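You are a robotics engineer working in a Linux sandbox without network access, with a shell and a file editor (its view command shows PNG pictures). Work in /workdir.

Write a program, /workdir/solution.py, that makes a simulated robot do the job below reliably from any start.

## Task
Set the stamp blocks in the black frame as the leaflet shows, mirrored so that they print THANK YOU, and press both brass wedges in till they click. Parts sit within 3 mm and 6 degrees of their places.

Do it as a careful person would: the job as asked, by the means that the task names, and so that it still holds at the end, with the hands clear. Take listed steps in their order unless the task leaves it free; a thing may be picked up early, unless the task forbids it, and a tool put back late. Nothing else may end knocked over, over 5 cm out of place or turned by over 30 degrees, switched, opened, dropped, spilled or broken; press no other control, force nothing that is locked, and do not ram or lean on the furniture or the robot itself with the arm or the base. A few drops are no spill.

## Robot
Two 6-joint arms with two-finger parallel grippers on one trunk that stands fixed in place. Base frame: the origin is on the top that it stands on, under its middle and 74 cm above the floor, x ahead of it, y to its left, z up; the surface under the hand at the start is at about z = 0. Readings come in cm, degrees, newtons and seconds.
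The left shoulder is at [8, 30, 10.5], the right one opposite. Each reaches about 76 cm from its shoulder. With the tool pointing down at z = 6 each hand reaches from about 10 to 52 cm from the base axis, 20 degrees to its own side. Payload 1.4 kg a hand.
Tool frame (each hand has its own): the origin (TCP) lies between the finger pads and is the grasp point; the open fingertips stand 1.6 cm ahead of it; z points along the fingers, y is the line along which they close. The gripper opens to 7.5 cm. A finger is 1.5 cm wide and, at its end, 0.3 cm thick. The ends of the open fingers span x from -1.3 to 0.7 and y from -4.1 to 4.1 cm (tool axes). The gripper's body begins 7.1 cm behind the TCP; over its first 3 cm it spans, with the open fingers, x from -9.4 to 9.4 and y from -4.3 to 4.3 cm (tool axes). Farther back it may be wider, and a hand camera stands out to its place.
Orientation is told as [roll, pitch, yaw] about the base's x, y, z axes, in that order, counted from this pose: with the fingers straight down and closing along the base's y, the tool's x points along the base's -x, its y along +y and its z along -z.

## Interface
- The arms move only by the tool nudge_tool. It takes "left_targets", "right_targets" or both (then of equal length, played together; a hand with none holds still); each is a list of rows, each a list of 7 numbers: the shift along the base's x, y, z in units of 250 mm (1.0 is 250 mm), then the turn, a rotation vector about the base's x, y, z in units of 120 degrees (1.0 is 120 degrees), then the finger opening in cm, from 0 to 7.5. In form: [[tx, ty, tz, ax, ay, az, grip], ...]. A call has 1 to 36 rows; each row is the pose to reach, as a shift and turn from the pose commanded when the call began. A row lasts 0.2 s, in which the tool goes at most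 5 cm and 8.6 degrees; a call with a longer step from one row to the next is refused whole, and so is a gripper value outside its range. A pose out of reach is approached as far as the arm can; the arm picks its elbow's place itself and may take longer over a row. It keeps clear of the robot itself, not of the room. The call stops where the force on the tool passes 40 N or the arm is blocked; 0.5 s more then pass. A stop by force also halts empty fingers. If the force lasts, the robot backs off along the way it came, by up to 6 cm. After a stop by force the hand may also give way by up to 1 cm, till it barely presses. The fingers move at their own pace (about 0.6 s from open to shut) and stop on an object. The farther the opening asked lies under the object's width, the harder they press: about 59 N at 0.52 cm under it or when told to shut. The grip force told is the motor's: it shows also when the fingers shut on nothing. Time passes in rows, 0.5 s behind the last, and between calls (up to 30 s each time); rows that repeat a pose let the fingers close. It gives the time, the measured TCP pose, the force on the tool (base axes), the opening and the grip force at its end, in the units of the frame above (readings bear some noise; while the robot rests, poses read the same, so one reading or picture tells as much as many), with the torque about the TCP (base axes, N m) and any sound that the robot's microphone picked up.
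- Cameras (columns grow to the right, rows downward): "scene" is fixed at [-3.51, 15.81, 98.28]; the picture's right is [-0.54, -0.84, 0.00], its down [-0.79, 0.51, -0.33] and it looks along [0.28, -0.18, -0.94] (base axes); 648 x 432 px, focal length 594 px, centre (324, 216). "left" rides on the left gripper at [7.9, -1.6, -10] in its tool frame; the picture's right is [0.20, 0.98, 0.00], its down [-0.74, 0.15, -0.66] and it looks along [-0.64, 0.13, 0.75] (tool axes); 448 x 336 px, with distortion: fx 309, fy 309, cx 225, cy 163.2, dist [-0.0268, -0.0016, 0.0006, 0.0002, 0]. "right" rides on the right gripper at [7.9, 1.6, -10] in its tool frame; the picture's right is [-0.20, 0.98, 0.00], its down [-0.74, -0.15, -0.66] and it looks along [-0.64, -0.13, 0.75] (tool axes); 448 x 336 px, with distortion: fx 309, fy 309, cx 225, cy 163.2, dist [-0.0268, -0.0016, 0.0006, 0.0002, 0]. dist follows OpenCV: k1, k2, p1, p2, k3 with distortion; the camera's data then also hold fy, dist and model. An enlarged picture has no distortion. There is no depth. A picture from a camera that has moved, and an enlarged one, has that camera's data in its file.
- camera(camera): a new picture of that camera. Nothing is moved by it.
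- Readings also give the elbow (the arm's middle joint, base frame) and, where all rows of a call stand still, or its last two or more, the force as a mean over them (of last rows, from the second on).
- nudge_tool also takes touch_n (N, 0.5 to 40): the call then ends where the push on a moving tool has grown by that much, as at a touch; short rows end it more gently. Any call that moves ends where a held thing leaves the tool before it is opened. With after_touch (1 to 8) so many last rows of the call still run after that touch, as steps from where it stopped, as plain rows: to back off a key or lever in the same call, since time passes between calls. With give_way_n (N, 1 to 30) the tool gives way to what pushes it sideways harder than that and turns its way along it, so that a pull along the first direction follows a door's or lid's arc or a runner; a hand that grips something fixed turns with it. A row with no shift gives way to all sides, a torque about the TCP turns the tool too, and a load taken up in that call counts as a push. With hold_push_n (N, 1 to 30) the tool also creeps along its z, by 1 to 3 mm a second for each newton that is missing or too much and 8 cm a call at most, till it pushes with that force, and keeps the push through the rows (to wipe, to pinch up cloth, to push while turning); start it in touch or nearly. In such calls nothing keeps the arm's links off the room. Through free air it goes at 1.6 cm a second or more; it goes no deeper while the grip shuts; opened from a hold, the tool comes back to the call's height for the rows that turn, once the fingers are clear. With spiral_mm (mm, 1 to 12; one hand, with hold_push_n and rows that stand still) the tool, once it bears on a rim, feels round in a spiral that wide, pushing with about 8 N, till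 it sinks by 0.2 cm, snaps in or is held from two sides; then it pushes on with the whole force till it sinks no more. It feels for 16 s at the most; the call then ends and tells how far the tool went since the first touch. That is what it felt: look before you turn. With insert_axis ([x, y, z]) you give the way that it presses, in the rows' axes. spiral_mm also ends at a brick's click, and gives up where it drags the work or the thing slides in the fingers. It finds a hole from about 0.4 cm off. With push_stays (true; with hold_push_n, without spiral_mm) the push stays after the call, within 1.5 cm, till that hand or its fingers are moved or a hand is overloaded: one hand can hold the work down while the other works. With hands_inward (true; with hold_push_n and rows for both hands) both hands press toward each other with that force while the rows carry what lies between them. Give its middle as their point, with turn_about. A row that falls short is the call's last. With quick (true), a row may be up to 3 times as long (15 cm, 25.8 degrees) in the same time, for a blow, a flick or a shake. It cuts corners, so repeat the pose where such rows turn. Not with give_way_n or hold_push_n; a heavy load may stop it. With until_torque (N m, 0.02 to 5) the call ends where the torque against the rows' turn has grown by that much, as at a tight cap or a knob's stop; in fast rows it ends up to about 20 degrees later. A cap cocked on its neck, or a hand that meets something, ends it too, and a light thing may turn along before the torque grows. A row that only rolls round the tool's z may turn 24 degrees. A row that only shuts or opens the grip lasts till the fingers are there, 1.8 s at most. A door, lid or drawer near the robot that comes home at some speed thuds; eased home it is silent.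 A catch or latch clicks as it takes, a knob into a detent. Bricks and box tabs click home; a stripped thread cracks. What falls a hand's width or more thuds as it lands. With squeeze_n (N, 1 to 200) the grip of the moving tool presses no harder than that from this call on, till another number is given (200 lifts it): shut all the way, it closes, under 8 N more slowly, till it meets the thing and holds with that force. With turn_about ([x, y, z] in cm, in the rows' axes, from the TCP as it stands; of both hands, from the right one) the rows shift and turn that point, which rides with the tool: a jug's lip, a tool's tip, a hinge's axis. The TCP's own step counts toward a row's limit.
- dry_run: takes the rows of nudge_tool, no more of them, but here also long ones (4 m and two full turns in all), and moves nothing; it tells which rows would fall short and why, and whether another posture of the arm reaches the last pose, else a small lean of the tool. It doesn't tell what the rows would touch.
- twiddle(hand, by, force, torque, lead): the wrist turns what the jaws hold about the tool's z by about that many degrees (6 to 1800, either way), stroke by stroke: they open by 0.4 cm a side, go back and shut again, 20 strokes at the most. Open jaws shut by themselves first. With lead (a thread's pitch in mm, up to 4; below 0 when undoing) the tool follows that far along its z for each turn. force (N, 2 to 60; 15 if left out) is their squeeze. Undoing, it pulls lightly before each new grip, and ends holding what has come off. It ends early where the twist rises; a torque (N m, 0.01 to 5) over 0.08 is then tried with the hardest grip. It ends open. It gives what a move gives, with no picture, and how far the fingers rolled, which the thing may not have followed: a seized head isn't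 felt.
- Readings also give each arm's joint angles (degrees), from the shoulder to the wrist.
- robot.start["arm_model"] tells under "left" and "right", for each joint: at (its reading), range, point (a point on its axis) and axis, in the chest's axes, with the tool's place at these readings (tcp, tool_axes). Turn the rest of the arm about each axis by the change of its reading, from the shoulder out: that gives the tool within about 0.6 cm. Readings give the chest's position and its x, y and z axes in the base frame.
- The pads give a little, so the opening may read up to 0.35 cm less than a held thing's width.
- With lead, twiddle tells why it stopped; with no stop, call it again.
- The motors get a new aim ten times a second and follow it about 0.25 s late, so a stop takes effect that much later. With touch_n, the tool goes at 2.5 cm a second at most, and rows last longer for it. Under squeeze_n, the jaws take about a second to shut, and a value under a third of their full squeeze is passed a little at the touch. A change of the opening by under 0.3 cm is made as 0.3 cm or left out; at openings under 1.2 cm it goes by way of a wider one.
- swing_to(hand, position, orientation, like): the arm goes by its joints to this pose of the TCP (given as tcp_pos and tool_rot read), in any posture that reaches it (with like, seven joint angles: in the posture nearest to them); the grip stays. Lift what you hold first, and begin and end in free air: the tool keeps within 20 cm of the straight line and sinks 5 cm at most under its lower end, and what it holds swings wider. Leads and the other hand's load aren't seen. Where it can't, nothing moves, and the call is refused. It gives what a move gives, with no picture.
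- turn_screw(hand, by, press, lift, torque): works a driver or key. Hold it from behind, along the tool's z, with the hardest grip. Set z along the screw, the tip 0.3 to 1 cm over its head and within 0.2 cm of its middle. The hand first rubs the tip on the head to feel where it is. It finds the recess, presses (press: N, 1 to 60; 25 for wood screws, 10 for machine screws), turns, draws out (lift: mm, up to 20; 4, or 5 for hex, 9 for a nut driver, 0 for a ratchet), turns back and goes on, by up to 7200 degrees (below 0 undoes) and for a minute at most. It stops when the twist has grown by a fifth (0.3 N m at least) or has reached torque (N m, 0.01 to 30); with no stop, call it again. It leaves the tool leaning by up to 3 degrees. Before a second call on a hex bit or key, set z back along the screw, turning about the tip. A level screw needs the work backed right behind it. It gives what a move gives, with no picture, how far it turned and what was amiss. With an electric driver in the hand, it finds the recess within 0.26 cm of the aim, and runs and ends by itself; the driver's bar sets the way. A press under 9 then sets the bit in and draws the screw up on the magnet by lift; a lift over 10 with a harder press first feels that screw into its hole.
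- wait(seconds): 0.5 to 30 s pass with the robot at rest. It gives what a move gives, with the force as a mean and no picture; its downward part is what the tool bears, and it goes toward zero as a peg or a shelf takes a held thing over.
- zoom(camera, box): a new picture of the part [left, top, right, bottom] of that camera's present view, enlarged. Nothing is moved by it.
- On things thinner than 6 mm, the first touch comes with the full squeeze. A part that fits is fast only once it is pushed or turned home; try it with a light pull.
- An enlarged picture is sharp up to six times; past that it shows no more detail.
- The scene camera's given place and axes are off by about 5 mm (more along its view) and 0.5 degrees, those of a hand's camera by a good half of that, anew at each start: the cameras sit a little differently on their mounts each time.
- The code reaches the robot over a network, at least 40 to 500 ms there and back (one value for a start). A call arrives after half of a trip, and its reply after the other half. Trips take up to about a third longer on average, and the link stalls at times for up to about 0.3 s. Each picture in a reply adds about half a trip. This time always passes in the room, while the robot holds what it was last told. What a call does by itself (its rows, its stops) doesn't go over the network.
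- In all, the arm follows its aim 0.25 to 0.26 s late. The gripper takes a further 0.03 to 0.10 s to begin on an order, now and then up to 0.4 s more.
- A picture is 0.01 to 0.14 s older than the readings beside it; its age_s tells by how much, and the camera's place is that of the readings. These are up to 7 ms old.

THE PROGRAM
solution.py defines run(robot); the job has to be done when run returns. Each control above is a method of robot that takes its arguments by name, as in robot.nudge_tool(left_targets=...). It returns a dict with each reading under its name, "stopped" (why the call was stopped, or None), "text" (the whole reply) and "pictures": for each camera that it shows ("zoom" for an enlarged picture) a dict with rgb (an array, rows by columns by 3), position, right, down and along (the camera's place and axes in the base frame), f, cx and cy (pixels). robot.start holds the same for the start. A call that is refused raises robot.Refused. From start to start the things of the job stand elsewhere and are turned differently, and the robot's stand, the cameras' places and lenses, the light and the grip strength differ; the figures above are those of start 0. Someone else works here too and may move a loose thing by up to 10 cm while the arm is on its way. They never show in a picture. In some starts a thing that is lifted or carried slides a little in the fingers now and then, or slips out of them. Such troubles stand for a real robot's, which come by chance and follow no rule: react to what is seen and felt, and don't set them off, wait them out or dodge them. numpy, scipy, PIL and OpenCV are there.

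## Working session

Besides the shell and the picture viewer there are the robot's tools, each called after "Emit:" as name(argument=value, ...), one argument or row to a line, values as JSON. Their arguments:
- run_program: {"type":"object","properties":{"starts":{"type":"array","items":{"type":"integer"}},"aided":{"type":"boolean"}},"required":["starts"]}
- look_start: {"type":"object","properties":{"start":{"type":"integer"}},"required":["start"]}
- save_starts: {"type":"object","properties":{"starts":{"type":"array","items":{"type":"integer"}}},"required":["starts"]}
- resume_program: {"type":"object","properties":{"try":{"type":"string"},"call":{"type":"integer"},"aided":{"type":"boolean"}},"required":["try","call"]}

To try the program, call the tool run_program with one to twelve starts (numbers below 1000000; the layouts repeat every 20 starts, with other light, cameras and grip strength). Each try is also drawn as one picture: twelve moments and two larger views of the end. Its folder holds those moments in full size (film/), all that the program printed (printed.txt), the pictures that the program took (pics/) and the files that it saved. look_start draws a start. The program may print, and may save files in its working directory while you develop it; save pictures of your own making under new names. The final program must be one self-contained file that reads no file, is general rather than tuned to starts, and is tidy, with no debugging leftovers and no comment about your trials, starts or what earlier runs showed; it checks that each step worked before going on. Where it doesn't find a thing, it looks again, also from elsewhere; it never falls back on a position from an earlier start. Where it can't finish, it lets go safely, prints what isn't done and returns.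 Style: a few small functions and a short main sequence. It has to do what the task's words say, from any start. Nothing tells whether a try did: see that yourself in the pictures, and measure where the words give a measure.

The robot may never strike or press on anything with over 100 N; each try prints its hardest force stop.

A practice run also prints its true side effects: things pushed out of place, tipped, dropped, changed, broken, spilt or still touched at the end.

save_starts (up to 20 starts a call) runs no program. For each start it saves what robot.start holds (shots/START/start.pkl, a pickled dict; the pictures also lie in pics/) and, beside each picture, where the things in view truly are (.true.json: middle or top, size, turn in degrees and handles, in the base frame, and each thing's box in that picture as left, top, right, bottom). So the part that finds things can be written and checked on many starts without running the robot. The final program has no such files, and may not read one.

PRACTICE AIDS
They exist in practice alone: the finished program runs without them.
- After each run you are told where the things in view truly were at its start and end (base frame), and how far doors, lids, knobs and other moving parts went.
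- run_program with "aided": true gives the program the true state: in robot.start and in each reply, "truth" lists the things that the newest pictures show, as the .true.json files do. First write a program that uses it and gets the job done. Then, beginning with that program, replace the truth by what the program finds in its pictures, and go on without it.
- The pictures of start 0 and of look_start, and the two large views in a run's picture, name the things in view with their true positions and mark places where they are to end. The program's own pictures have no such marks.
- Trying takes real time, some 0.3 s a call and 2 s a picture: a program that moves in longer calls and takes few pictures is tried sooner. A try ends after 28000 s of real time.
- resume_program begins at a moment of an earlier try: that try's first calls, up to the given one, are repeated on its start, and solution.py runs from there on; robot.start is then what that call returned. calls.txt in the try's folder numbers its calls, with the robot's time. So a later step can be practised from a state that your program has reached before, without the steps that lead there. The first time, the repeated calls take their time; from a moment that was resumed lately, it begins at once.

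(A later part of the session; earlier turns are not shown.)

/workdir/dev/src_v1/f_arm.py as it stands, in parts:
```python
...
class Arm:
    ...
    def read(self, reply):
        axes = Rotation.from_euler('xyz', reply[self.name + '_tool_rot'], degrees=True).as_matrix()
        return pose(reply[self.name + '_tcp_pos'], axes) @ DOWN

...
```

View /workdir/pics/m.png

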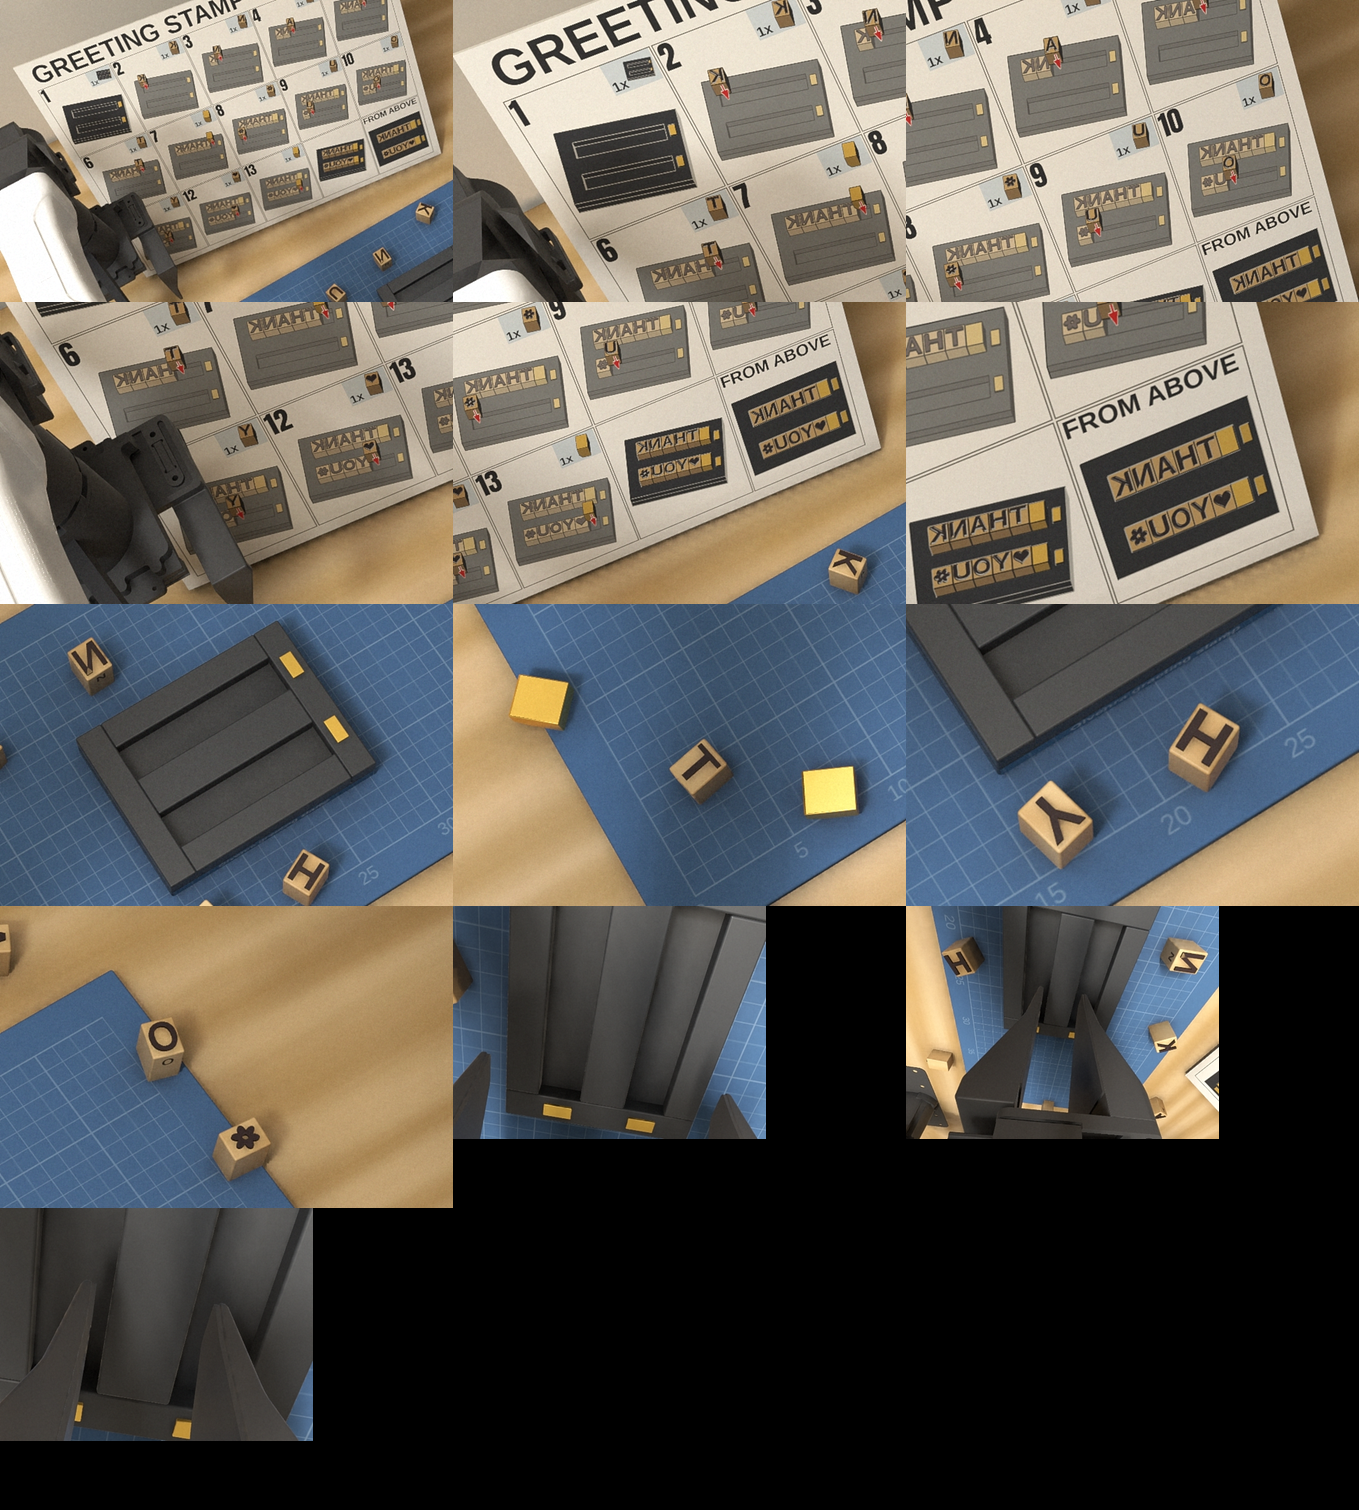

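```bash
cd /workdir; cat dev/src/d_parts.py; awk 'length>130{c++} END{print c" lines over 130"}' dev/sol.py; awk 'length>120{c++} END{print c" lines over 120"}' dev/sol.py; ls dev | tr '\n' ' '
```

```text
# ---------------------------------------------------------------- shapes and their edges

class Shape:
    """Short pieces of a thing's rounded edges, from rows of (start, end, one face's normal, the other's)."""

    def __init__(self, half, radius, edges):
        self.half, self.radius = np.array(half), radius
        self.corners = lattice(*[(-1, 1)] * 3) * self.half
        pieces = []
        for start, end, first, second in edges:
            length = norm(end - start) - .3
            count = max(0, int(np.ceil(length / .55)))
            tangent, inward = unit(end - start), -(first + second) / (1 + first @ second)
            pieces += [(start + tangent * (.15 + length * (k + .5) / count) + radius * inward,
                        tangent * length / count / 2, first, second) for k in range(count)]
        self.middles, self.halves, self.first, self.second = np.swapaxes(pieces, 0, 1)

    def edges(self, frames, eye):
        """Middles, half lengths and weights of the pieces as this eye sees them; hidden ones weigh nothing."""
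        toward = unit(carried(inv(frames), eye[None]) - self.middles)
        facing = np.stack([(toward * self.first).sum(-1), (toward * self.second).sum(-1)])
        ridge, rim = unit(self.first + self.second), unit(np.cross(self.halves, toward))
        outward = np.where(facing.min(0)[..., None] > 0, ridge, rim * np.sign((rim * ridge).sum(-1, keepdims=True)))
        weights = np.where(facing.min(0) > 0, (facing.min(0) * 3).clip(0, .6), facing.max(0) > 0)
        return (carried(frames, self.middles + self.radius * outward), self.halves @ np.swapaxes(frames[..., :3, :3], -1, -2),
                weights * norm(np.cross(self.halves, toward), axis=-1))


def loop(points, normal):
    """The edges round a face whose corners are given counterclockwise."""
    return [(start, end, normal, unit(np.cross(end - start, normal))) for start, end in zip(points, np.roll(points, -1, 0))]


def rectangle(x, y, z, half_x, half_y):
    return np.array([(x + half_x * a, y + half_y * b, z) for a, b in ((1, 1), (-1, 1), (-1, -1), (1, -1))])


def prism(side, half_y):
    """The edges of a solid with this outline in x and z."""
    outline = np.array([(x, 0, z) for x, z in side])
    front, back = loop(outline - half_y * Y, -Y), loop(outline[::-1] + half_y * Y, Y)
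    ribs = [(edge[0], edge[0] + 2 * half_y * Y, edge[3], before[3]) for edge, before in zip(front, front[-1:] + front)]
    return front + back + ribs


CHANNEL, CHANNEL_Y = np.array([4.75, 1.065]), (2.15, -2.15)
BLOCK = Shape((.8, 1, 1.2), .09, prism([(.8, -1.2), (.8, 1.2), (-.8, 1.2), (-.8, -1.2)], 1))
WEDGE = Shape((.65, .99, 1.15), .05,
              prism([(.5, -1.15), (.65, -.99), (.65, 1.15), (-.65, 1.15), (-.65, -.48), (-.32, -1.15)], .99))
FRAME = Shape((6.27, 4.77, 1), .05, prism([(6.27, -1), (6.27, 1), (-6.27, 1), (-6.27, -1)], 4.77)
              + [edge for y in CHANNEL_Y for outline in (rectangle(0, y, 1, *CHANNEL)[::-1], rectangle(5.5, y, 1.13, .35, .7))
                 for edge in loop(outline, Z)])
FLIPS = np.array([turn(X, 0), turn(Z, 180), turn(X, 180), turn(Y, 180)])
RIM = 80
RESTS = np.array([turn(X, 0), turn(Y, 90), turn(X, 90)])


def edge_steps(view, points, halves, reach):
    """How sharply the picture changes across edge pieces, from 0 to 1, at offsets up to reach."""
    pixels = view.pixels(points)
    along = view.pixels(points + halves) - pixels
    normals = unit(along) @ [[0, 1], [-1, 0]]
    scale = view.focal / norm(points - view.eye, axis=1).mean()
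    offsets = np.arange(-int(reach * scale + 10), int(reach * scale + 11))
    spots = pixels[:, None, None] + normals[:, None, None] * offsets[:, None, None] + along[:, None, None] * np.linspace(-1, 1, 13)[:, None]
    slopes = ndimage.gaussian_filter1d(sample(view.tones, spots).mean(2), 1.3, axis=1, order=1)
    steps = norm(slopes - ndimage.median_filter(slopes, (1, 17, 1), mode='mirror'), axis=-1)
    steps *= (1 - sample(view.on_mat, spots[:, :, 6])) * sample(view.free, spots).min(2)
    return normals, offsets / scale, steps / (steps + 3 * np.median(steps) + .004)


def fit(view, shape, start, spread, reach=.25, hiders=()):
    """The pose near start, within its covariance, that lays the shape's edges on the picture's.

    Also gives how far the picture bears it out (above zero if at all), and its share that is in view.
    """
    found, firmness = start, inv(spread)
    for window in np.geomspace(reach, .035, 6):
        points, halves, weights = shape.edges(found, view.eye)
        shown = (weights > 0) & view.shows(points + halves) & view.shows(points - halves) & ~hidden(points, view.eye, hiders)
        share = weights[shown].sum() / weights.sum()
        if shown.sum() < 6:
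            return start, -1, share
        points, halves, weights = points[shown], halves[shown], weights[shown]
        normals, offsets, steps = edge_steps(view, points, halves, 2 * window)
        peaks = (steps[:, 1:-1] >= steps[:, :-2]) & (steps[:, 1:-1] > steps[:, 2:])
        merits = peaks * steps[:, 1:-1] * np.exp(-(offsets[1:-1] / (window + .02)) ** 2 / 2)
        rows, best = np.arange(len(points)), merits.argmax(1)
        before, peak, after = (steps[rows, best + k] for k in range(3))
        errors = offsets[best + 1] + (offsets[1] - offsets[0]) * (after - before) / 2 / np.maximum(2 * peak - before - after, 1e-6)
        pulls = unit(np.cross(halves, points - view.eye))
        pulls *= np.sign(((view.pixels(points + .01 * pulls) - view.pixels(points)) * normals).sum(1))[:, None]
        slopes = np.c_[pulls, np.radians(np.cross(points - found[:3, 3], pulls))]
        trust, step = weights * merits.max(1) ** 2 / .015 ** 2, np.zeros(6)
        for _ in range(3):
            robust = trust / (1 + ((errors - slopes @ step) / (window / 2)) ** 2)
            step = np.linalg.solve(slopes.T * robust @ slopes + firmness, slopes.T @ (robust * errors) - firmness @ between(start, found))
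        found = stepped(found, step)
    return found, weights @ (merits.max(1) - .5), share


def hidden(points, eye, boxes):
    """Which points lie behind one of the boxes, or nearly so."""
    out = np.zeros(len(points), bool)
    for frame, half in boxes:
        start, ends = carried(inv(frame), eye[None]), carried(inv(frame), points)
        cuts = (np.array([-1, 1])[:, None, None] * half - start) / (ends - start + 1e-9)
        out |= cuts.min(0).max(1) < cuts.max(0).min(1).clip(None, .995)
    return out


def edge_maps(view, scale):
    """For twelve directions, how well each pixel of the picture, shrunk by scale, fits an edge."""
    shrunk = [cv2.resize(image, None, fx=scale, fy=scale, interpolation=cv2.INTER_AREA)
              for image in (view.tones, view.on_mat, view.free * np.float32(1))]
    sharp = cv2.GaussianBlur(shrunk[0], (0, 0), .6) - .7 * cv2.GaussianBlur(shrunk[0], (0, 0), 3)
    gx, gy = (cv2.Sobel(sharp, cv2.CV_32F, *order) / 8 for order in ((1, 0), (0, 1)))
    xx, xy, yy = ((a * b).sum(-1) for a, b in ((gx, gx), (gx, gy), (gy, gy)))
    size, angle = np.sqrt(xx + yy), np.arctan2(2 * xy, xx - yy) / 2
    free = cv2.erode(shrunk[2], np.ones((3, 3))) > .9
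    size = size / (size + 2 * np.median(size) + .006) * (1 - shrunk[1]) * free
    maps = np.array([(size * (np.cos(angle - way) ** 12 - .1) - .15) * free
                     for way in np.radians(np.arange(0, 180, 15, dtype=np.float32))])
    maps = ndimage.gaussian_filter(ndimage.maximum_filter(maps, (1, 2, 2)), (0, .6, .6))
    return np.pad(maps, ((0, 0), (RIM, RIM), (RIM, RIM)))


def guesses(view, maps, scale, shape, turns, place, reach):
    """The three best poses, by the picture's edges, within reach of a place and turned as one of turns."""
    span = int(reach * scale * view.focal / norm(place - view.eye))
    frames = pose(place) @ turns
    points, halves, weights = shape.edges(frames, view.eye)
    pixels = view.pixels(points)
    along = view.pixels(points + halves) - pixels
    ways = np.round(np.degrees(np.arctan2(along[..., 0], -along[..., 1])) / 15).astype(int) % 12
    corners = np.clip(np.round(pixels * scale).astype(int) + RIM - span, 0, np.array(maps.shape[:0:-1]) - 2 * span - 1)
    windows = np.lib.stride_tricks.sliding_window_view(maps, (2 * span + 1,) * 2, (1, 2))
    scores = np.array([np.tensordot(w[w > 0], windows[way[w > 0], at[w > 0, 1], at[w > 0, 0]], 1)
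                       for w, way, at in zip(weights, ways, corners)])
    merits, out = scores.max((1, 2)), []
    for _ in range(3):
        best = merits.argmax()
        shift = (np.unravel_index(scores[best].argmax(), scores.shape[1:])[::-1] - np.array(span)) / scale
        out.append((merits[best], pose(view.ground(view.pixels(place) + shift, place[2]), turns[best, :3, :3])))
        merits[np.abs(np.einsum('ij,nik->njk', turns[best, :3, :3], turns[:, :3, :3])).diagonal(0, 1, 2).min(1) > .95] = -99
    return out


# ---------------------------------------------------------------- the parts

ROWS = (('K', 'N', 'A', 'H', 'T', 'wedge'), ('flower', 'U', 'O', 'Y', 'heart', 'wedge'))
STROKES = {  # as they print, in tenths of a millimetre
    'K': [(-52, 77, -52, -77), (45, 77, -40, -10), (48, -77, -12, 5)],
    'N': [(-52, -77, -52, 77, -46, 77, 46, -77, 52, -77, 52, 77)],
    'A': [(-53, -77, 0, 77, 53, -77), (-30, -25, 30, -25)],
    'H': [(-50, 77, -50, -77), (50, 77, 50, -77), (-50, 0, 50, 0)],
    'T': [(-66, 66, 66, 66), (0, 66, 0, -77)],
    'U': [(-50, 77, -50, -25, -35, -55, 0, -65, 35, -55, 50, -25, 50, 77)],
    'O': [(0, 65, 30, 56, 49, 28, 53, 0, 49, -28, 30, -56, 0, -65, -30, -56, -49, -28, -53, 0, -49, 28, -30, 56, 0, 65)],
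    'Y': [(-52, 77, 0, -8, 52, 77), (0, -8, 0, -77)],
    'flower': [(50, 0, 22, 13, 25, 46, 0, 26, -25, 46, -22, 13, -50, 0, -22, -13, -25, -46, 0, -26, 25, -46, 22, -13, 50, 0)],
    'heart': [(0, -42, -50, 25, -32, 47, 0, 25, 32, 47, 50, 25, 0, -42), (-28, 28, 0, -8, 28, 28)]}
NAMES = list(STROKES)
LABELLED = np.array([len(name) == 1 for name in NAMES])


def draw_signs():
    sheets = np.zeros((len(NAMES), 201, 201), np.float32)
    for sheet, strokes in zip(sheets, STROKES.values()):
        cv2.polylines(sheet, [np.int32(stroke).reshape(-1, 2) + 100 for stroke in strokes], False, 1, 28)
    sheets[:, np.abs(np.arange(201) - 100) > 77] = sheets[:, :, np.abs(np.arange(201) - 100) > 66] = 0
    return ndimage.gaussian_filter(sheets, (0, 4, 4))


SIGNS = draw_signs()


def sign_match(view, face, raised, hiders):
    """How much better each sign explains a face (x and y as the sign prints) than bare wood does.

    It is either the raised sign on a block's top or the small flat one on its side.
    """
    scale, relief, contrast, slides = (1, .2, .85, (-.06, 0, .06)) if raised else (.4, 0, .6, np.arange(-.3, .13, .06))
    spots = lattice(np.linspace(-.7, .7, 29), np.linspace(-.9, .9, 37)) * (1 if raised else 1.2)
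    points = carried(face, np.c_[spots * scale, 0 * spots[:, 0]])
    toward = unit(carried(inv(face), view.eye[None])[0])
    shown = view.shows(points) & ~hidden(points + .1 * face[:3, 2], view.eye, hiders)
    if toward[2] < .18 or shown.mean() < .4:
        return np.zeros(len(NAMES))
    shifts = lattice((-.06, 0, .06), slides, [0]) @ face[:3, :3].T
    grey = sample(view.grey, view.pixels(points[shown] + shifts[:, None]))
    dark = ((np.percentile(grey, 80, axis=1, keepdims=True) - grey) / contrast).clip(0, 1.1)
    pixels = ((spots[shown] + np.linspace(0, relief, 5)[:, None, None] * toward[:2] / toward[2]) * 100 + 100).clip(0, 200).astype(int)
    expected = SIGNS[:, pixels[..., 1], pixels[..., 0]].max(1)
    expected -= expected.mean(1, keepdims=True)
    gains = (2 * dark @ expected.T / shown.sum() - expected.var(1)).max(0)
    return gains * 10 * shown.mean() * min(1, 3 * (toward[2] - .15))


class Part:
    """A block or a wedge, with the evidence for each way of flipping it (rows) and for each name."""

    def __init__(self, shape, frame):
        self.shape, self.pose, self.seated = shape, frame, False
        self.evidence = np.zeros((4, len(NAMES) if shape is BLOCK else 1))
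        self.seen_from = np.zeros((0, 3))

    @property
    def place(self):
        return self.pose[:3, 3]

    @property
    def name(self):
        """Its name, or None while that is in doubt."""
        if self.shape is WEDGE:
            return 'wedge'
        names = self.evidence.max(0)
        return NAMES[names.argmax()] if np.diff(np.sort(names)[-2:])[0] > .35 else None

    @property
    def twins(self):
        """The flips that make no difference."""
        return FLIPS[:2 if self.name == 'flower' else 1]

    @property
    def sure(self):
        """Whether its name and the way it faces are beyond doubt."""
        ways = self.evidence.max(1)
        return self.name is not None and ways[0] - ways[len(self.twins):].max() > .55

    def novelty(self, eyes):
        """How much a look from each of these points might add, from 0 to 1."""
        toward = unit(carried(inv(self.pose), eyes))
        telling = np.abs(toward[:, 1]).clip(0, .5) + np.abs(toward[:, 2]).clip(0, .5)
        return telling * norm(toward[:, None] - self.seen_from, axis=2).min(1, initial=1)

    def seen_at(self, view, found, hiders):
        """Takes a new pose, which may be flipped, and adds what the picture tells of signs or bevels."""
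        turns = norm(between(self.pose, found @ FLIPS)[:, 3:], axis=1)
        found = found @ FLIPS[turns.argmin()]
        self.evidence *= turns.min() < 35
        self.evidence += [self.match(view, frame, hiders) for frame in found @ FLIPS]
        best = self.evidence.max(1).argmax()
        self.pose, self.evidence = found @ FLIPS[best], self.evidence[np.arange(4) ^ best]
        self.seen_from = np.r_[self.seen_from, unit(carried(inv(found), view.eye[None]))] @ FLIPS[best, :3, :3]

    def shows_sign(self, view, frame, hiders):
        """How well a picture shows the part's own sign at this pose."""
        return self.match(view, frame, hiders)[self.evidence[0].argmax()] if self.shape is BLOCK and self.sure else 0

    def match(self, view, frame, hiders):
        if self.shape is WEDGE:
            return [fit(view, WEDGE, frame, np.diag([.1, .1, .1, 1, 1, 1]) ** 2, .1, hiders)[1]]
        return (sign_match(view, frame @ pose(1.2 * Z, np.diag([-1, 1, 1])), True, hiders)
                + sign_match(view, frame @ pose([0, -1, .585]) @ turn(X, 90), False, hiders) * LABELLED)


def resting_turns(room, place):
    """The ways a part may rest there: on each face, and near the mat's rim or the frame also leaning on these."""
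    level = (turn(Z, np.arange(0, 180, 10))[:, None] @ RESTS).reshape(-1, 4, 4)
    local, leans = carried(inv(room.mat), place[None])[0, :2], [pose()]
    for axis in np.flatnonzero((np.abs(np.abs(local) - MAT[:2] - .6) < 2) & (np.abs(local) < MAT[:2] + 2.6).all()):
        leans += list(turn(np.cross(Z, room.mat[:3, axis]) * np.sign(local[axis]), [13, 26]))
    if room.at_frame(place):
        leans += [turn(axis, angle) for axis in room.frame[:3, :2].T for angle in (-40, -20, 20, 40)]
    return (np.array(leans)[:, None] @ level).reshape(-1, 4, 4)


def unrest(room, shape, frame):
    """How far a part at this pose would be sunk into what is under it, or be off its support."""
    points = carried(frame, lattice(*[(-1, -.5, 0, .5, 1)] * 3) * (shape.half - .15))
    sunk = (room.height(points) - points[:, 2]).max()
    corners = carried(frame, shape.corners)
    feet = corners[corners[:, 2] < corners[:, 2].min() + .15]
    afloat = feet[:, 2].min() - room.height(feet.mean(0) + lattice(*[(-.15, .15)] * 2, [0])).max()
    return max(0, sunk, afloat - .15)


def settled(view, room, shape, found, hiders):
    """Fits a part again, now resting on what lies under it."""
    axes = found[:3, :3]
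    up = axes[:, np.abs(axes[2]).argmax()] * np.sign(axes[2, np.abs(axes[2]).argmax()])
    level = up[2] > np.cos(np.radians(6))
    if level:
        found = stepped(found, np.r_[0, 0, 0, np.degrees(np.cross(up, Z))])
    floors = np.r_[0, MAT[2] + (np.arange(0, 3.7, .2) if room.at_frame(found[:3, 3]) else 0)]
    rests = [pose(view.ground(view.pixels(found[:3, 3]), floor + np.abs(found[2, :3]) @ shape.half), found[:3, :3]) for floor in floors]
    found = min(rests, key=lambda rest: apart(found, rest) + 4 * unrest(room, shape, rest))
    return fit(view, shape, found, np.diag([1, 1, .03] + [.3 if level else 4] * 2 + [10]) ** 2, .12, hiders)


def materials(view, frame, shape):
    """The shares of brass, of glare and of anything warm inside a shape's outline."""
    points = carried(frame, lattice(*[np.linspace(-.75, .75, 5)] * 3) * shape.half)
    red, green, blue = sample(view.shade, view.pixels(points[view.shows(points)])).T
    glare = (green > 5.25) & (red - green < .1)
    return np.sum([2 * green - red - blue > .3, glare, (red - blue > .29) | glare], 1) / max(len(red), 1)


def merit(view, shape, found, support, hiders):
    """How likely a fitted part is, by its edges, its colour, its sign and its leaning."""
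    brass, glare, warm = materials(view, found, shape)
    signs = [Part(BLOCK, found).match(view, frame, hiders).max() for frame in found @ FLIPS] if shape is BLOCK else []
    leaning = np.abs(found[2, :3]).max() < np.cos(np.radians(6))
    colour = 1.2 * min(1, brass + .8 * glare) - .25 if shape is WEDGE else -brass
    return support + .45 * max(signs + [0]) + colour - .4 * leaning - 4 * max(0, .4 - warm)


def find_part(view, room, place, hiders, known=None):
    """The likeliest part near a place, as (merit, share in view, shape, pose); a known one's pose is favoured."""
    scale = min(1, 18 * norm(place - view.eye) / view.focal)
    maps, turns, results = edge_maps(view, scale), resting_turns(room, place), []
    starts = [] if known is None else [(known.shape, known.pose)]
    for shape in (BLOCK, WEDGE):
        for _, guess in guesses(view, maps, scale, shape, turns, place, 1.3):
            brass, glare, _ = materials(view, guess, shape)
            if brass < .6 if shape is BLOCK else brass + glare > .1:
                starts += [(shape, start) for start in guess @ FLIPS[:4 if shape is WEDGE else 1]]
    for shape, start in starts:
        found = fit(view, shape, start, np.diag([1, 1, 1, 8, 8, 8]) ** 2, .25, hiders)[0]
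        found, support, share = settled(view, room, shape, found, hiders)
        favour = 0 if known is None else .4 * (shape is known.shape) + .3 * (start is known.pose and apart(start, found) < .6)
        results.append((merit(view, shape, found, support, hiders) - unrest(room, shape, found) + favour, share, shape, found))
    return max(results, key=lambda result: result[0], default=(0, 0, BLOCK, pose(place)))


def spots(view, room):
    """Places in a wide picture where a part seems to lie that isn't known yet."""
    maps, (_, warm, plain) = edge_maps(view, 1), view.colours()
    near_warm = cv2.dilate(warm.astype(np.uint8), np.ones((5, 5)))
    lines = ndimage.gaussian_filter((maps[:, RIM:-RIM, RIM:-RIM] - .1).clip(0) * near_warm, (0, 10, 10), truncate=2.5)
    corners = lines.sum(0) - np.abs(np.tensordot(np.exp(2j * np.pi * np.arange(12) / 12), lines, 1))
    peaks = np.argwhere((corners == ndimage.maximum_filter(corners, 21)) & (corners > .2))[:, ::-1]
    for low, high in zip(view.ground(peaks, 1.4), view.ground(peaks, 3)):
        fallen = room.lost_at is not None and room.at_frame(high)
        place = high if fallen and room.height(high[None])[0] > MAT[2] else low
        around = view.pixels(carried(pose(place) @ turn(Z, np.arange(0, 360, 15)), 2.8 * X[None]))
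        printed = sample(np.float32(plain), around).sum() > .65 * sample(view.free, around).sum() and not fallen
        if (norm(place - view.eye) > 40 or printed or not room.on_table(place)
                or hidden(place[None], view.eye, [(part.pose, part.shape.half + .5) for part in room.parts])):
            continue
        turns = resting_turns(room, place)
        score, guess = max((guesses(view, maps, 1, shape, turns, place, 1.3)[0] for shape in (BLOCK, WEDGE)), key=lambda entry: entry[0])
        if score > 1.2 and materials(view, guess, BLOCK)[2] > .3:
            yield guess[:3, 3]


20 lines over 130
49 lines over 120
__pycache__ a1.py a2.py a3.py a4.py a5.py a6.py a7.py blocks.pkl build.py cal.pkl checks.pkl dbg.py dry.pkl dry2.pkl dry3.pkl dryfit.pkl ds.py ed.py finds.pkl finds_out.pkl fr2.npy fr3.npy gly.pkl grid0.py kin0.py l2.pkl load5.pkl loadE.npy loads.pkl loads2.pkl mar.pkl mont.py or.pkl plot.py rec.pkl sol.py sp.pkl src src_v1 src_v2 src_v3 src_v4 src_v5 t_chk.py t_chk2.py t_col.py t_dim.py t_dry.py t_dry2.py t_dry3.py t_dry4.py t_dry5.py t_dry6.py t_dry7.py t_dry8.py t_dry9.py t_find.py t_find2.py t_fit.py t_fr.py t_fr2.py t_fr3.py t_fr4.py t_fric.py t_fric2.py t_gl.py t_gly.py t_ins.py t_k.py t_leaf.py t_load.py t_load2.py t_load3.py t_load4.py t_load5.py t_load6.py t_lock.py t_mar.py t_mar2.py t_mar3.py t_mat2.py t_mc.py t_mc2.py t_or.py t_or2.py t_or3.py t_own.py t_own2.py t_p5.py t_p6.py t_plan.py t_plan10.py t_plan2.py t_plan3.py t_plan4.py t_plan6.py t_plan7.py t_plan8.py t_plan9.py t_press.py t_rec.py t_rec2.py t_side.py t_side2.py t_side3.py t_sp.py t_spot.py t_sym0.py t_sym1.py t_sym2.py t_touch.py t_wd.py t_wd2.py up.pkl x_dbg.py x_drop.py x_dry.py x_fric.py x_geo.py x_move.py x_probe.py x_side.py x_sink.py x_stiff.py x_survey.py 
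```

```bash
cd /workdir; awk 'length>125{print FILENAME": "length": "$0}' dev/src/*.py | sed 's#dev/src/##'; cat dev/t_chk2.py | head -30
```

```text
c_view.py: 127:     strays = ((np.abs(blue + shifts) > MAT[:2] + .2).any(-1).sum(1) + (np.abs(warm + shifts) < MAT[:2] - .2).all(-1).sum(1) / 3
d_parts.py: 126:         return (carried(frames, self.middles + self.radius * outward), self.halves @ np.swapaxes(frames[..., :3, :3], -1, -2),
d_parts.py: 126:               + [edge for y in CHANNEL_Y for outline in (rectangle(0, y, 1, *CHANNEL)[::-1], rectangle(5.5, y, 1.13, .35, .7))
d_parts.py: 140:     spots = pixels[:, None, None] + normals[:, None, None] * offsets[:, None, None] + along[:, None, None] * np.linspace(-1, 1, 13)[:, None]
d_parts.py: 131:         errors = offsets[best + 1] + (offsets[1] - offsets[0]) * (after - before) / 2 / np.maximum(2 * peak - before - after, 1e-6)
d_parts.py: 138:             step = np.linalg.solve(slopes.T * robust @ slopes + firmness, slopes.T @ (robust * errors) - firmness @ between(start, found))
d_parts.py: 126:     'flower': [(50, 0, 22, 13, 25, 46, 0, 26, -25, 46, -22, 13, -50, 0, -22, -13, -25, -46, 0, -26, 25, -46, 22, -13, 50, 0)],
d_parts.py: 134:     pixels = ((spots[shown] + np.linspace(0, relief, 5)[:, None, None] * toward[:2] / toward[2]) * 100 + 100).clip(0, 200).astype(int)
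d_parts.py: 136:     rests = [pose(view.ground(view.pixels(found[:3, 3]), floor + np.abs(found[2, :3]) @ shape.half), found[:3, :3]) for floor in floors]
d_parts.py: 126:         favour = 0 if known is None else .4 * (shape is known.shape) + .3 * (start is known.pose and apart(start, found) < .6)
d_parts.py: 127:         results.append((merit(view, shape, found, support, hiders) - unrest(room, shape, found) + favour, share, shape, found))
d_parts.py: 137:         score, guess = max((guesses(view, maps, 1, shape, turns, place, 1.3)[0] for shape in (BLOCK, WEDGE)), key=lambda entry: entry[0])
e_room.py: 137:     fingers = [clearance(tools @ pose(np.multiply.outer(opening / 2 * way, Y)), FINGER * [1, way, 1, 1], boxes, most) for way in (1, -1)]
f_arm.py: 137:         return np.minimum(hand_gaps(foot @ tools, self.side, opening, boxes, most), clearance(foot @ wrists, FOREARM_BALLS, boxes, most))
f_arm.py: 132:                        hand_gaps(tools, self.side, opening, feet, 5.75) - 2.75, (INWARD_SWING + self.side * joints[..., 0]) / 3], 0)
f_arm.py: 127:         gaps = np.minimum(self.gaps(joints + self.calibration.state[2], opening, boxes, 3), self.own_gaps(joints, opening) + 1)
f_arm.py: 127:             gaps = np.minimum(gaps, clearance(self.calibration.tool(joints) @ self.hold, np.array([[0, 0, 0, 1.7]]), boxes, 3))
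g_scan.py: 128:     if merit < least or share < (.3 if known else .65) or any(part.seated for part in there) or not room.on_table(found[:3, 3]):
g_scan.py: 137:     part = min([part for part in there if part.shape is shape] or [Part(shape, found)], key=lambda part: norm(part.place - found[:3, 3]))
g_scan.py: 132:     stale = there + [other for other in room.parts if shape is BLOCK and part.name and other.name == part.name and not other.seated]
g_scan.py: 136:         merits = (arm.sights(cameras, place + lattice(*[(-1.5, 1.5)] * 2, [0])).min(1) * worth(eyes) / (15 + norm(eyes - place, axis=1))
g_scan.py: 130:             part.seen_from = np.r_[part.seen_from, unit(carried(inv(part.pose), arm.calibration.camera(arm.joints)[None, :3, 3]))]
h_plan.py: 132:         cost += 8 * (norm(tools[..., :3, 3] - failure[:3, 3], axis=-1) < 1.5) * ((tools * failure)[..., :3, :3].sum((-1, -2)) > 2.9)
h_plan.py: 135:         own = np.min([arm.own_gaps(arm.calibration.readings(stage), wide) for stage, wide in zip(angles, (opening, opening, OPEN))], 0)
h_plan.py: 131:     return np.where(np.abs(grip[:, 1, 1]) > .9, 1.5 * strain(arm, part, slot.pose @ part.twins[:, None], grip, neighbours), np.inf)
h_plan.py: 130:     frames = (pose(np.array(chosen))[:, None, None] @ turn(Z, np.arange(0, 360, 30))[:, None] @ np.array(rests)).reshape(-1, 4, 4)
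h_plan.py: 134:         costs = [flaws + strain(arm, part, part.pose, more) + inertia * (apart(arm.tool, backed_off(part.pose @ more)) / 3).clip(0, 1)
i_work.py: 127:         fits.append((support + .3 * part.shows_sign(view, found, hiders) - .4 * abs(slide) - .04 * abs(pitch), support, found))
i_work.py: 136:     if np.isinf(strain(arm, part, stop, inv(arm.hold)[None])) or min(box_gap(stop[:3, 3], *box) for box in arm.room.solids(part)) < 1.8:
i_work.py: 143:     BLOCK: np.array([(.45, .25, .8, 8, 0, 0, -1.5), (.45, -.25, .8, 8, 0, -2, -1.5), (.45, -.2, .1, 8, 0, -.5, -3), (.45, 0, 0, 0, 0, 0, -1)]),
i_work.py: 151:         found, support, _ = fit(view, part.shape, pose(shift * slot.pose[:3, 0]) @ part.pose, np.diag([.12, .12, .05, 1.5, 1.5, 1.5]) ** 2, .2, hiders)
i_work.py: 132:     costs = np.array([strain(arm, wedge, pose(Z) @ slot.pose, tips) + .3 * (arm is not room.busy) + [0, .5, 0, .5] for arm in arms])
from t_col import *
C=pickle.load(open('checks.pkl','rb'))
def rate(v,r,E,shifts):
    shape=WEDGE if r['wedge'] else BLOCK; out=[]
    for s in shifts:
        f,sup,sh=fit(v,shape,pose(s*r['x'])@E,np.diag([.12,.12,.05,1.5,1.5,1.5])**2,.2,r['hiders'])
        g=0 if r['wedge'] else Part(BLOCK,f).match(v,f,r['hiders'])[NAMES.index(r['name'])]
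        br=materials(v,f@pose(.7*Z),shape)
        out.append((sup+.45*g,sup,g,(f[:3,3]-E[:3,3])@r['x'],br[0]+br[1]))
    return max(out)
R=[]
for r in C:
    v=mkv(r); r['x']=r['hiders'][0][0][:3,0]; E=r['expect']
    T=[t for t in r['truth'] if isp(t)]; P=carried(r['W'],np.array([t['centre'] for t in T],float)); i=norm(P-E[:3,3],axis=1).argmin()
    a=rate(v,r,E,(0,.3,.6,.9)); b=rate(v,r,pose(-.55*r['x'])@E,(0,.3,.6,.9)); c=rate(v,r,pose(-1*Z)@E,(0,))
    R.append((r['st'],r['wedge'],(P[i]-E[:3,3])@r['x'],*a,b[3],c[0],carried(inv(E),v.eye[None])[0,2]/norm(v.eye-E[:3,3])))
R=np.array(R); print('st wedge true merit sup glyph along brass along(.55 fake) merit(low fake) steep')
print(R[np.argsort(R[:,3])[:16]]); print(np.percentile(R[:,6]-R[:,2],[0,10,50,90,100]),np.percentile(R[:,8]-R[:,2]-.55,[0,5,10,50,90,100]),np.percentile(R[:,9],[0,50,90,100]))
```

```bash
cd /workdir/dev; cp -r src src_v6pre; cat > wrap.py <<'E'
# breaks long lines at the shallowest comma / operator / for / if that lies inside brackets (AST is unchanged)
import glob,io,tokenize,ast,sys
LIM=120
def breaks(text,ln):
    out=[]; stack=[]; toks=list(tokenize.generate_tokens(io.StringIO(text).readline))
    for i,t in enumerate(toks):
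        if t.start[0]==ln and stack and toks[i-1].end[0]==ln:
            s=t.string; prev=toks[i-1].string
            spaced=t.start[1]>toks[i-1].end[1]
            rank=0 if s=='for' else 1 if prev==',' else 1.5 if s=='if' else 2 if s in('or','and') else 3 if s in '+-' and spaced and toks[i+1].start[1]>t.end[1] else 4 if s in('*','/','@','&') and spaced and toks[i+1].start[1]>t.end[1] else None
            if rank is not None and s not in ')]}': out.append((len(stack),rank,t.start[1],stack[-1]))
        if t.type==tokenize.OP and t.string in '([{': stack.append(t.end[1])
        if t.type==tokenize.OP and t.string in ')]}': stack.pop()
    return out
for f in sorted(glob.glob('src/*.py')):
    text=open(f).read(); tree=ast.dump(ast.parse(text)); ln=1
    while ln<=len(text.splitlines()):
        L=text.splitlines(True); line=L[ln-1].rstrip('\n')
        if len(line)>LIM:
            B=[b for b in breaks(text,ln) if b[2]<=LIM+1 and b[3]+len(line)-b[2]<=LIM and b[2]-b[3]>12]
            if B and min(B)[0]<=int(sys.argv[1]):
                d,r,c,ind=min(B,key=lambda b:(b[0],b[1],-b[2]))
                L[ln-1]=line[:c].rstrip()+'\n'+' '*ind+line[c:]+'\n'; print(L[ln-1]); text=''.join(L)
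            else: print('!!!!',f,ln,line)
        ln+=1
    assert ast.dump(ast.parse(text))==tree
    if len(sys.argv)>2: open(f,'w').write(text)
E
python3 wrap.py 2
```

```text
    blue, warm = ((view.rays(np.argwhere(mask[::5, ::5])[:, ::-1] * 5.0) @ camera[:3, :3].T)
                  for mask in view.colours()[:2])

    blue, warm = (camera[:2, 3] + (ways[:, :2] * camera[2, 3] / -ways[:, 2:])[ways[:, 2] < -.4]
                  for ways in (blue, warm))

    strays = ((np.abs(blue + shifts) > MAT[:2] + .2).any(-1).sum(1)
              + (np.abs(warm + shifts) < MAT[:2] - .2).all(-1).sum(1) / 3

        return (carried(frames, self.middles + self.radius * outward),
                self.halves @ np.swapaxes(frames[..., :3, :3], -1, -2),

    return [(start, end, normal, unit(np.cross(end - start, normal)))
            for start, end in zip(points, np.roll(points, -1, 0))]

              + [edge for y in CHANNEL_Y
                 for outline in (rectangle(0, y, 1, *CHANNEL)[::-1], rectangle(5.5, y, 1.13, .35, .7))

!!!! src/d_parts.py 68     spots = pixels[:, None, None] + normals[:, None, None] * offsets[:, None, None] + along[:, None, None] * np.linspace(-1, 1, 13)[:, None]
        shown = (weights > 0) & view.shows(points + halves) & view.shows(points - halves) & ~hidden(points, view.eye,
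                                                                                                    hiders)

        errors = offsets[best + 1] + (offsets[1] - offsets[0]) * (after - before) / 2 / np.maximum(2 * peak - before
                                                                                                   - after, 1e-6)

            step = np.linalg.solve(slopes.T * robust @ slopes + firmness,
                                   slopes.T @ (robust * errors) - firmness @ between(start, found))

!!!! src/d_parts.py 151         merits[np.abs(np.einsum('ij,nik->njk', turns[best, :3, :3], turns[:, :3, :3])).diagonal(0, 1, 2).min(1) > .95] = -99
    'O': [(0, 65, 30, 56, 49, 28, 53, 0, 49, -28, 30, -56, 0, -65, -30, -56, -49, -28, -53, 0, -49, 28, -30, 56, 0, 65)],
           

!!!! src/d_parts.py 168     'flower': [(50, 0, 22, 13, 25, 46, 0, 26, -25, 46, -22, 13, -50, 0, -22, -13, -25, -46, 0, -26, 25, -46, 22, -13, 50, 0)],
    pixels = ((spots[shown] + np.linspace(0, relief, 5)[:, None, None] * toward[:2] / toward[2]) * 100
              + 100).clip(0, 200).astype(int)

    rests = [pose(view.ground(view.pixels(found[:3, 3]), floor + np.abs(found[2, :3]) @ shape.half), found[:3, :3])
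             for floor in floors]

        favour = 0 if known is None else .4 * (shape is known.shape) + .3 * (start is known.pose
                                                                             and apart(start, found) < .6)

        results.append((merit(view, shape, found, support, hiders) - unrest(room, shape, found) + favour, share, shape,
                        found))

        score, guess = max((guesses(view, maps, 1, shape, turns, place, 1.3)[0] for shape in (BLOCK, WEDGE)),
                           key=lambda entry: entry[0])

         + [(3.99 * way * Y, (6.27, .78, 1)) for way in (1, -1)]
         + [(5.51 * way * X, (.76, 4.77, 1)) for way in (1, -1)])

    fingers = [clearance(tools @ pose(np.multiply.outer(opening / 2 * way, Y)), FINGER * [1, way, 1, 1], boxes, most)
               for way in (1, -1)]

            aims.append(joints + heading * FRICTION
                        + extra * (extra * heading > 0) * np.exp(-np.abs(joints - self.joints)))

        return np.minimum(hand_gaps(foot @ tools, self.side, opening, boxes, most),
                          clearance(foot @ wrists, FOREARM_BALLS, boxes, most))

                       hand_gaps(tools, self.side, opening, feet, 5.75) - 2.75,
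                       (INWARD_SWING + self.side * joints[..., 0]) / 3], 0)

        gaps = np.minimum(self.gaps(joints + self.calibration.state[2], opening, boxes, 3),
                          self.own_gaps(joints, opening) + 1)

            gaps = np.minimum(gaps, clearance(self.calibration.tool(joints) @ self.hold, np.array([[0, 0, 0, 1.7]]),
                                              boxes, 3))

        for balls in (finger, finger * [1, -1, 1, 1],
                      np.array([(-.8, y, z, 1.5) for y in (-6, 6) for z in (-7.5, -9)])):

        return self.masked(self.lens).shows(carried(self.lens.pose, local)) * (distance < 36) * ((steep - .4)
                                                                                                 * 5).clip(0, 1)

!!!! src/g_scan.py 13     if merit < least or share < (.3 if known else .65) or any(part.seated for part in there) or not room.on_table(found[:3, 3]):
    part = min([part for part in there if part.shape is shape] or [Part(shape, found)],
               key=lambda part: norm(part.place - found[:3, 3]))

    stale = there + [other for other in room.parts
                     if shape is BLOCK and part.name and other.name == part.name and not other.seated]

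        if part in arm.room.parts and arm.sights(view.pose[None],
                                                 part.place[None]) * part.novelty(view.eye[None]) > .25:

        merits = (arm.sights(cameras, place + lattice(*[(-1.5, 1.5)] * 2, [0])).min(1) * worth(eyes)
                  / (15 + norm(eyes - place, axis=1))

            part.seen_from = np.r_[part.seen_from,
                                   unit(carried(inv(part.pose), arm.calibration.camera(arm.joints)[None, :3, 3]))]

    fits = [fit(view, FRAME, room.frame @ pose(shift), np.diag([.5, .5, .02, .1, .1, 3]) ** 2, .4,
                room.solids(but=FRAME))

    covered = sum((np.abs(carried(tools, piece)) < shape.half).all(-1).sum(-1)
                  for piece in np.array_split(pad, 30)) * .01

!!!! src/h_plan.py 44 SKEWS = [pose()[None]] + [np.array([pose([shift, 0, 1]) @ turn(axis, angle) @ pose(-Z) for shift in (0, -.5, .5, -.9, .9)
        cost += 8 * (norm(tools[..., :3, 3] - failure[:3, 3],
                          axis=-1) < 1.5) * ((tools * failure)[..., :3, :3].sum((-1, -2)) > 2.9)

        own = np.min([arm.own_gaps(arm.calibration.readings(stage), wide)
                      for stage, wide in zip(angles, (opening, opening, OPEN))], 0)

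    return np.where(np.abs(grip[:, 1, 1]) > .9,
                    1.5 * strain(arm, part, slot.pose @ part.twins[:, None], grip, neighbours), np.inf)

    frames = (pose(np.array(chosen))[:, None, None] @ turn(Z, np.arange(0, 360, 30))[:, None]
              @ np.array(rests)).reshape(-1, 4, 4)

        costs = [flaws + strain(arm, part, part.pose, more)
                 + inertia * (apart(arm.tool, backed_off(part.pose @ more)) / 3).clip(0, 1)

    rest = np.array([seating_strain(arm, part, slot, square).min(0) + (0 if slot.takes(part) else np.inf)
                     for arm in arms])

        fits.append((support + .3 * part.shows_sign(view, found, hiders) - .4 * abs(slide) - .04 * abs(pitch), support,
                     found))

    if np.isinf(strain(arm, part, stop, inv(arm.hold)[None])) or min(box_gap(stop[:3, 3], *box)
                                                                     for box in arm.room.solids(part)) < 1.8:

!!!! src/i_work.py 110     BLOCK: np.array([(.45, .25, .8, 8, 0, 0, -1.5), (.45, -.25, .8, 8, 0, -2, -1.5), (.45, -.2, .1, 8, 0, -.5, -3), (.45, 0, 0, 0, 0, 0, -1)]),
        found, support, _ = fit(view, part.shape, pose(shift * slot.pose[:3, 0]) @ part.pose,
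                                np.diag([.12, .12, .05, 1.5, 1.5, 1.5]) ** 2, .2, hiders)

        sights.append((support + .45 * part.shows_sign(view, found, hiders) - .2 * shift,
                       norm(found[:3, 3] - part.place)))

!!!! src/i_work.py 167     """Pushes a wedge down, and a little against the blocks, with the shut fingertips; harder each time, till it clicks."""
    costs = np.array([strain(arm, wedge, pose(Z) @ slot.pose, tips) + .3 * (arm is not room.busy) + [0, .5, 0, .5]
                      for arm in arms])
```

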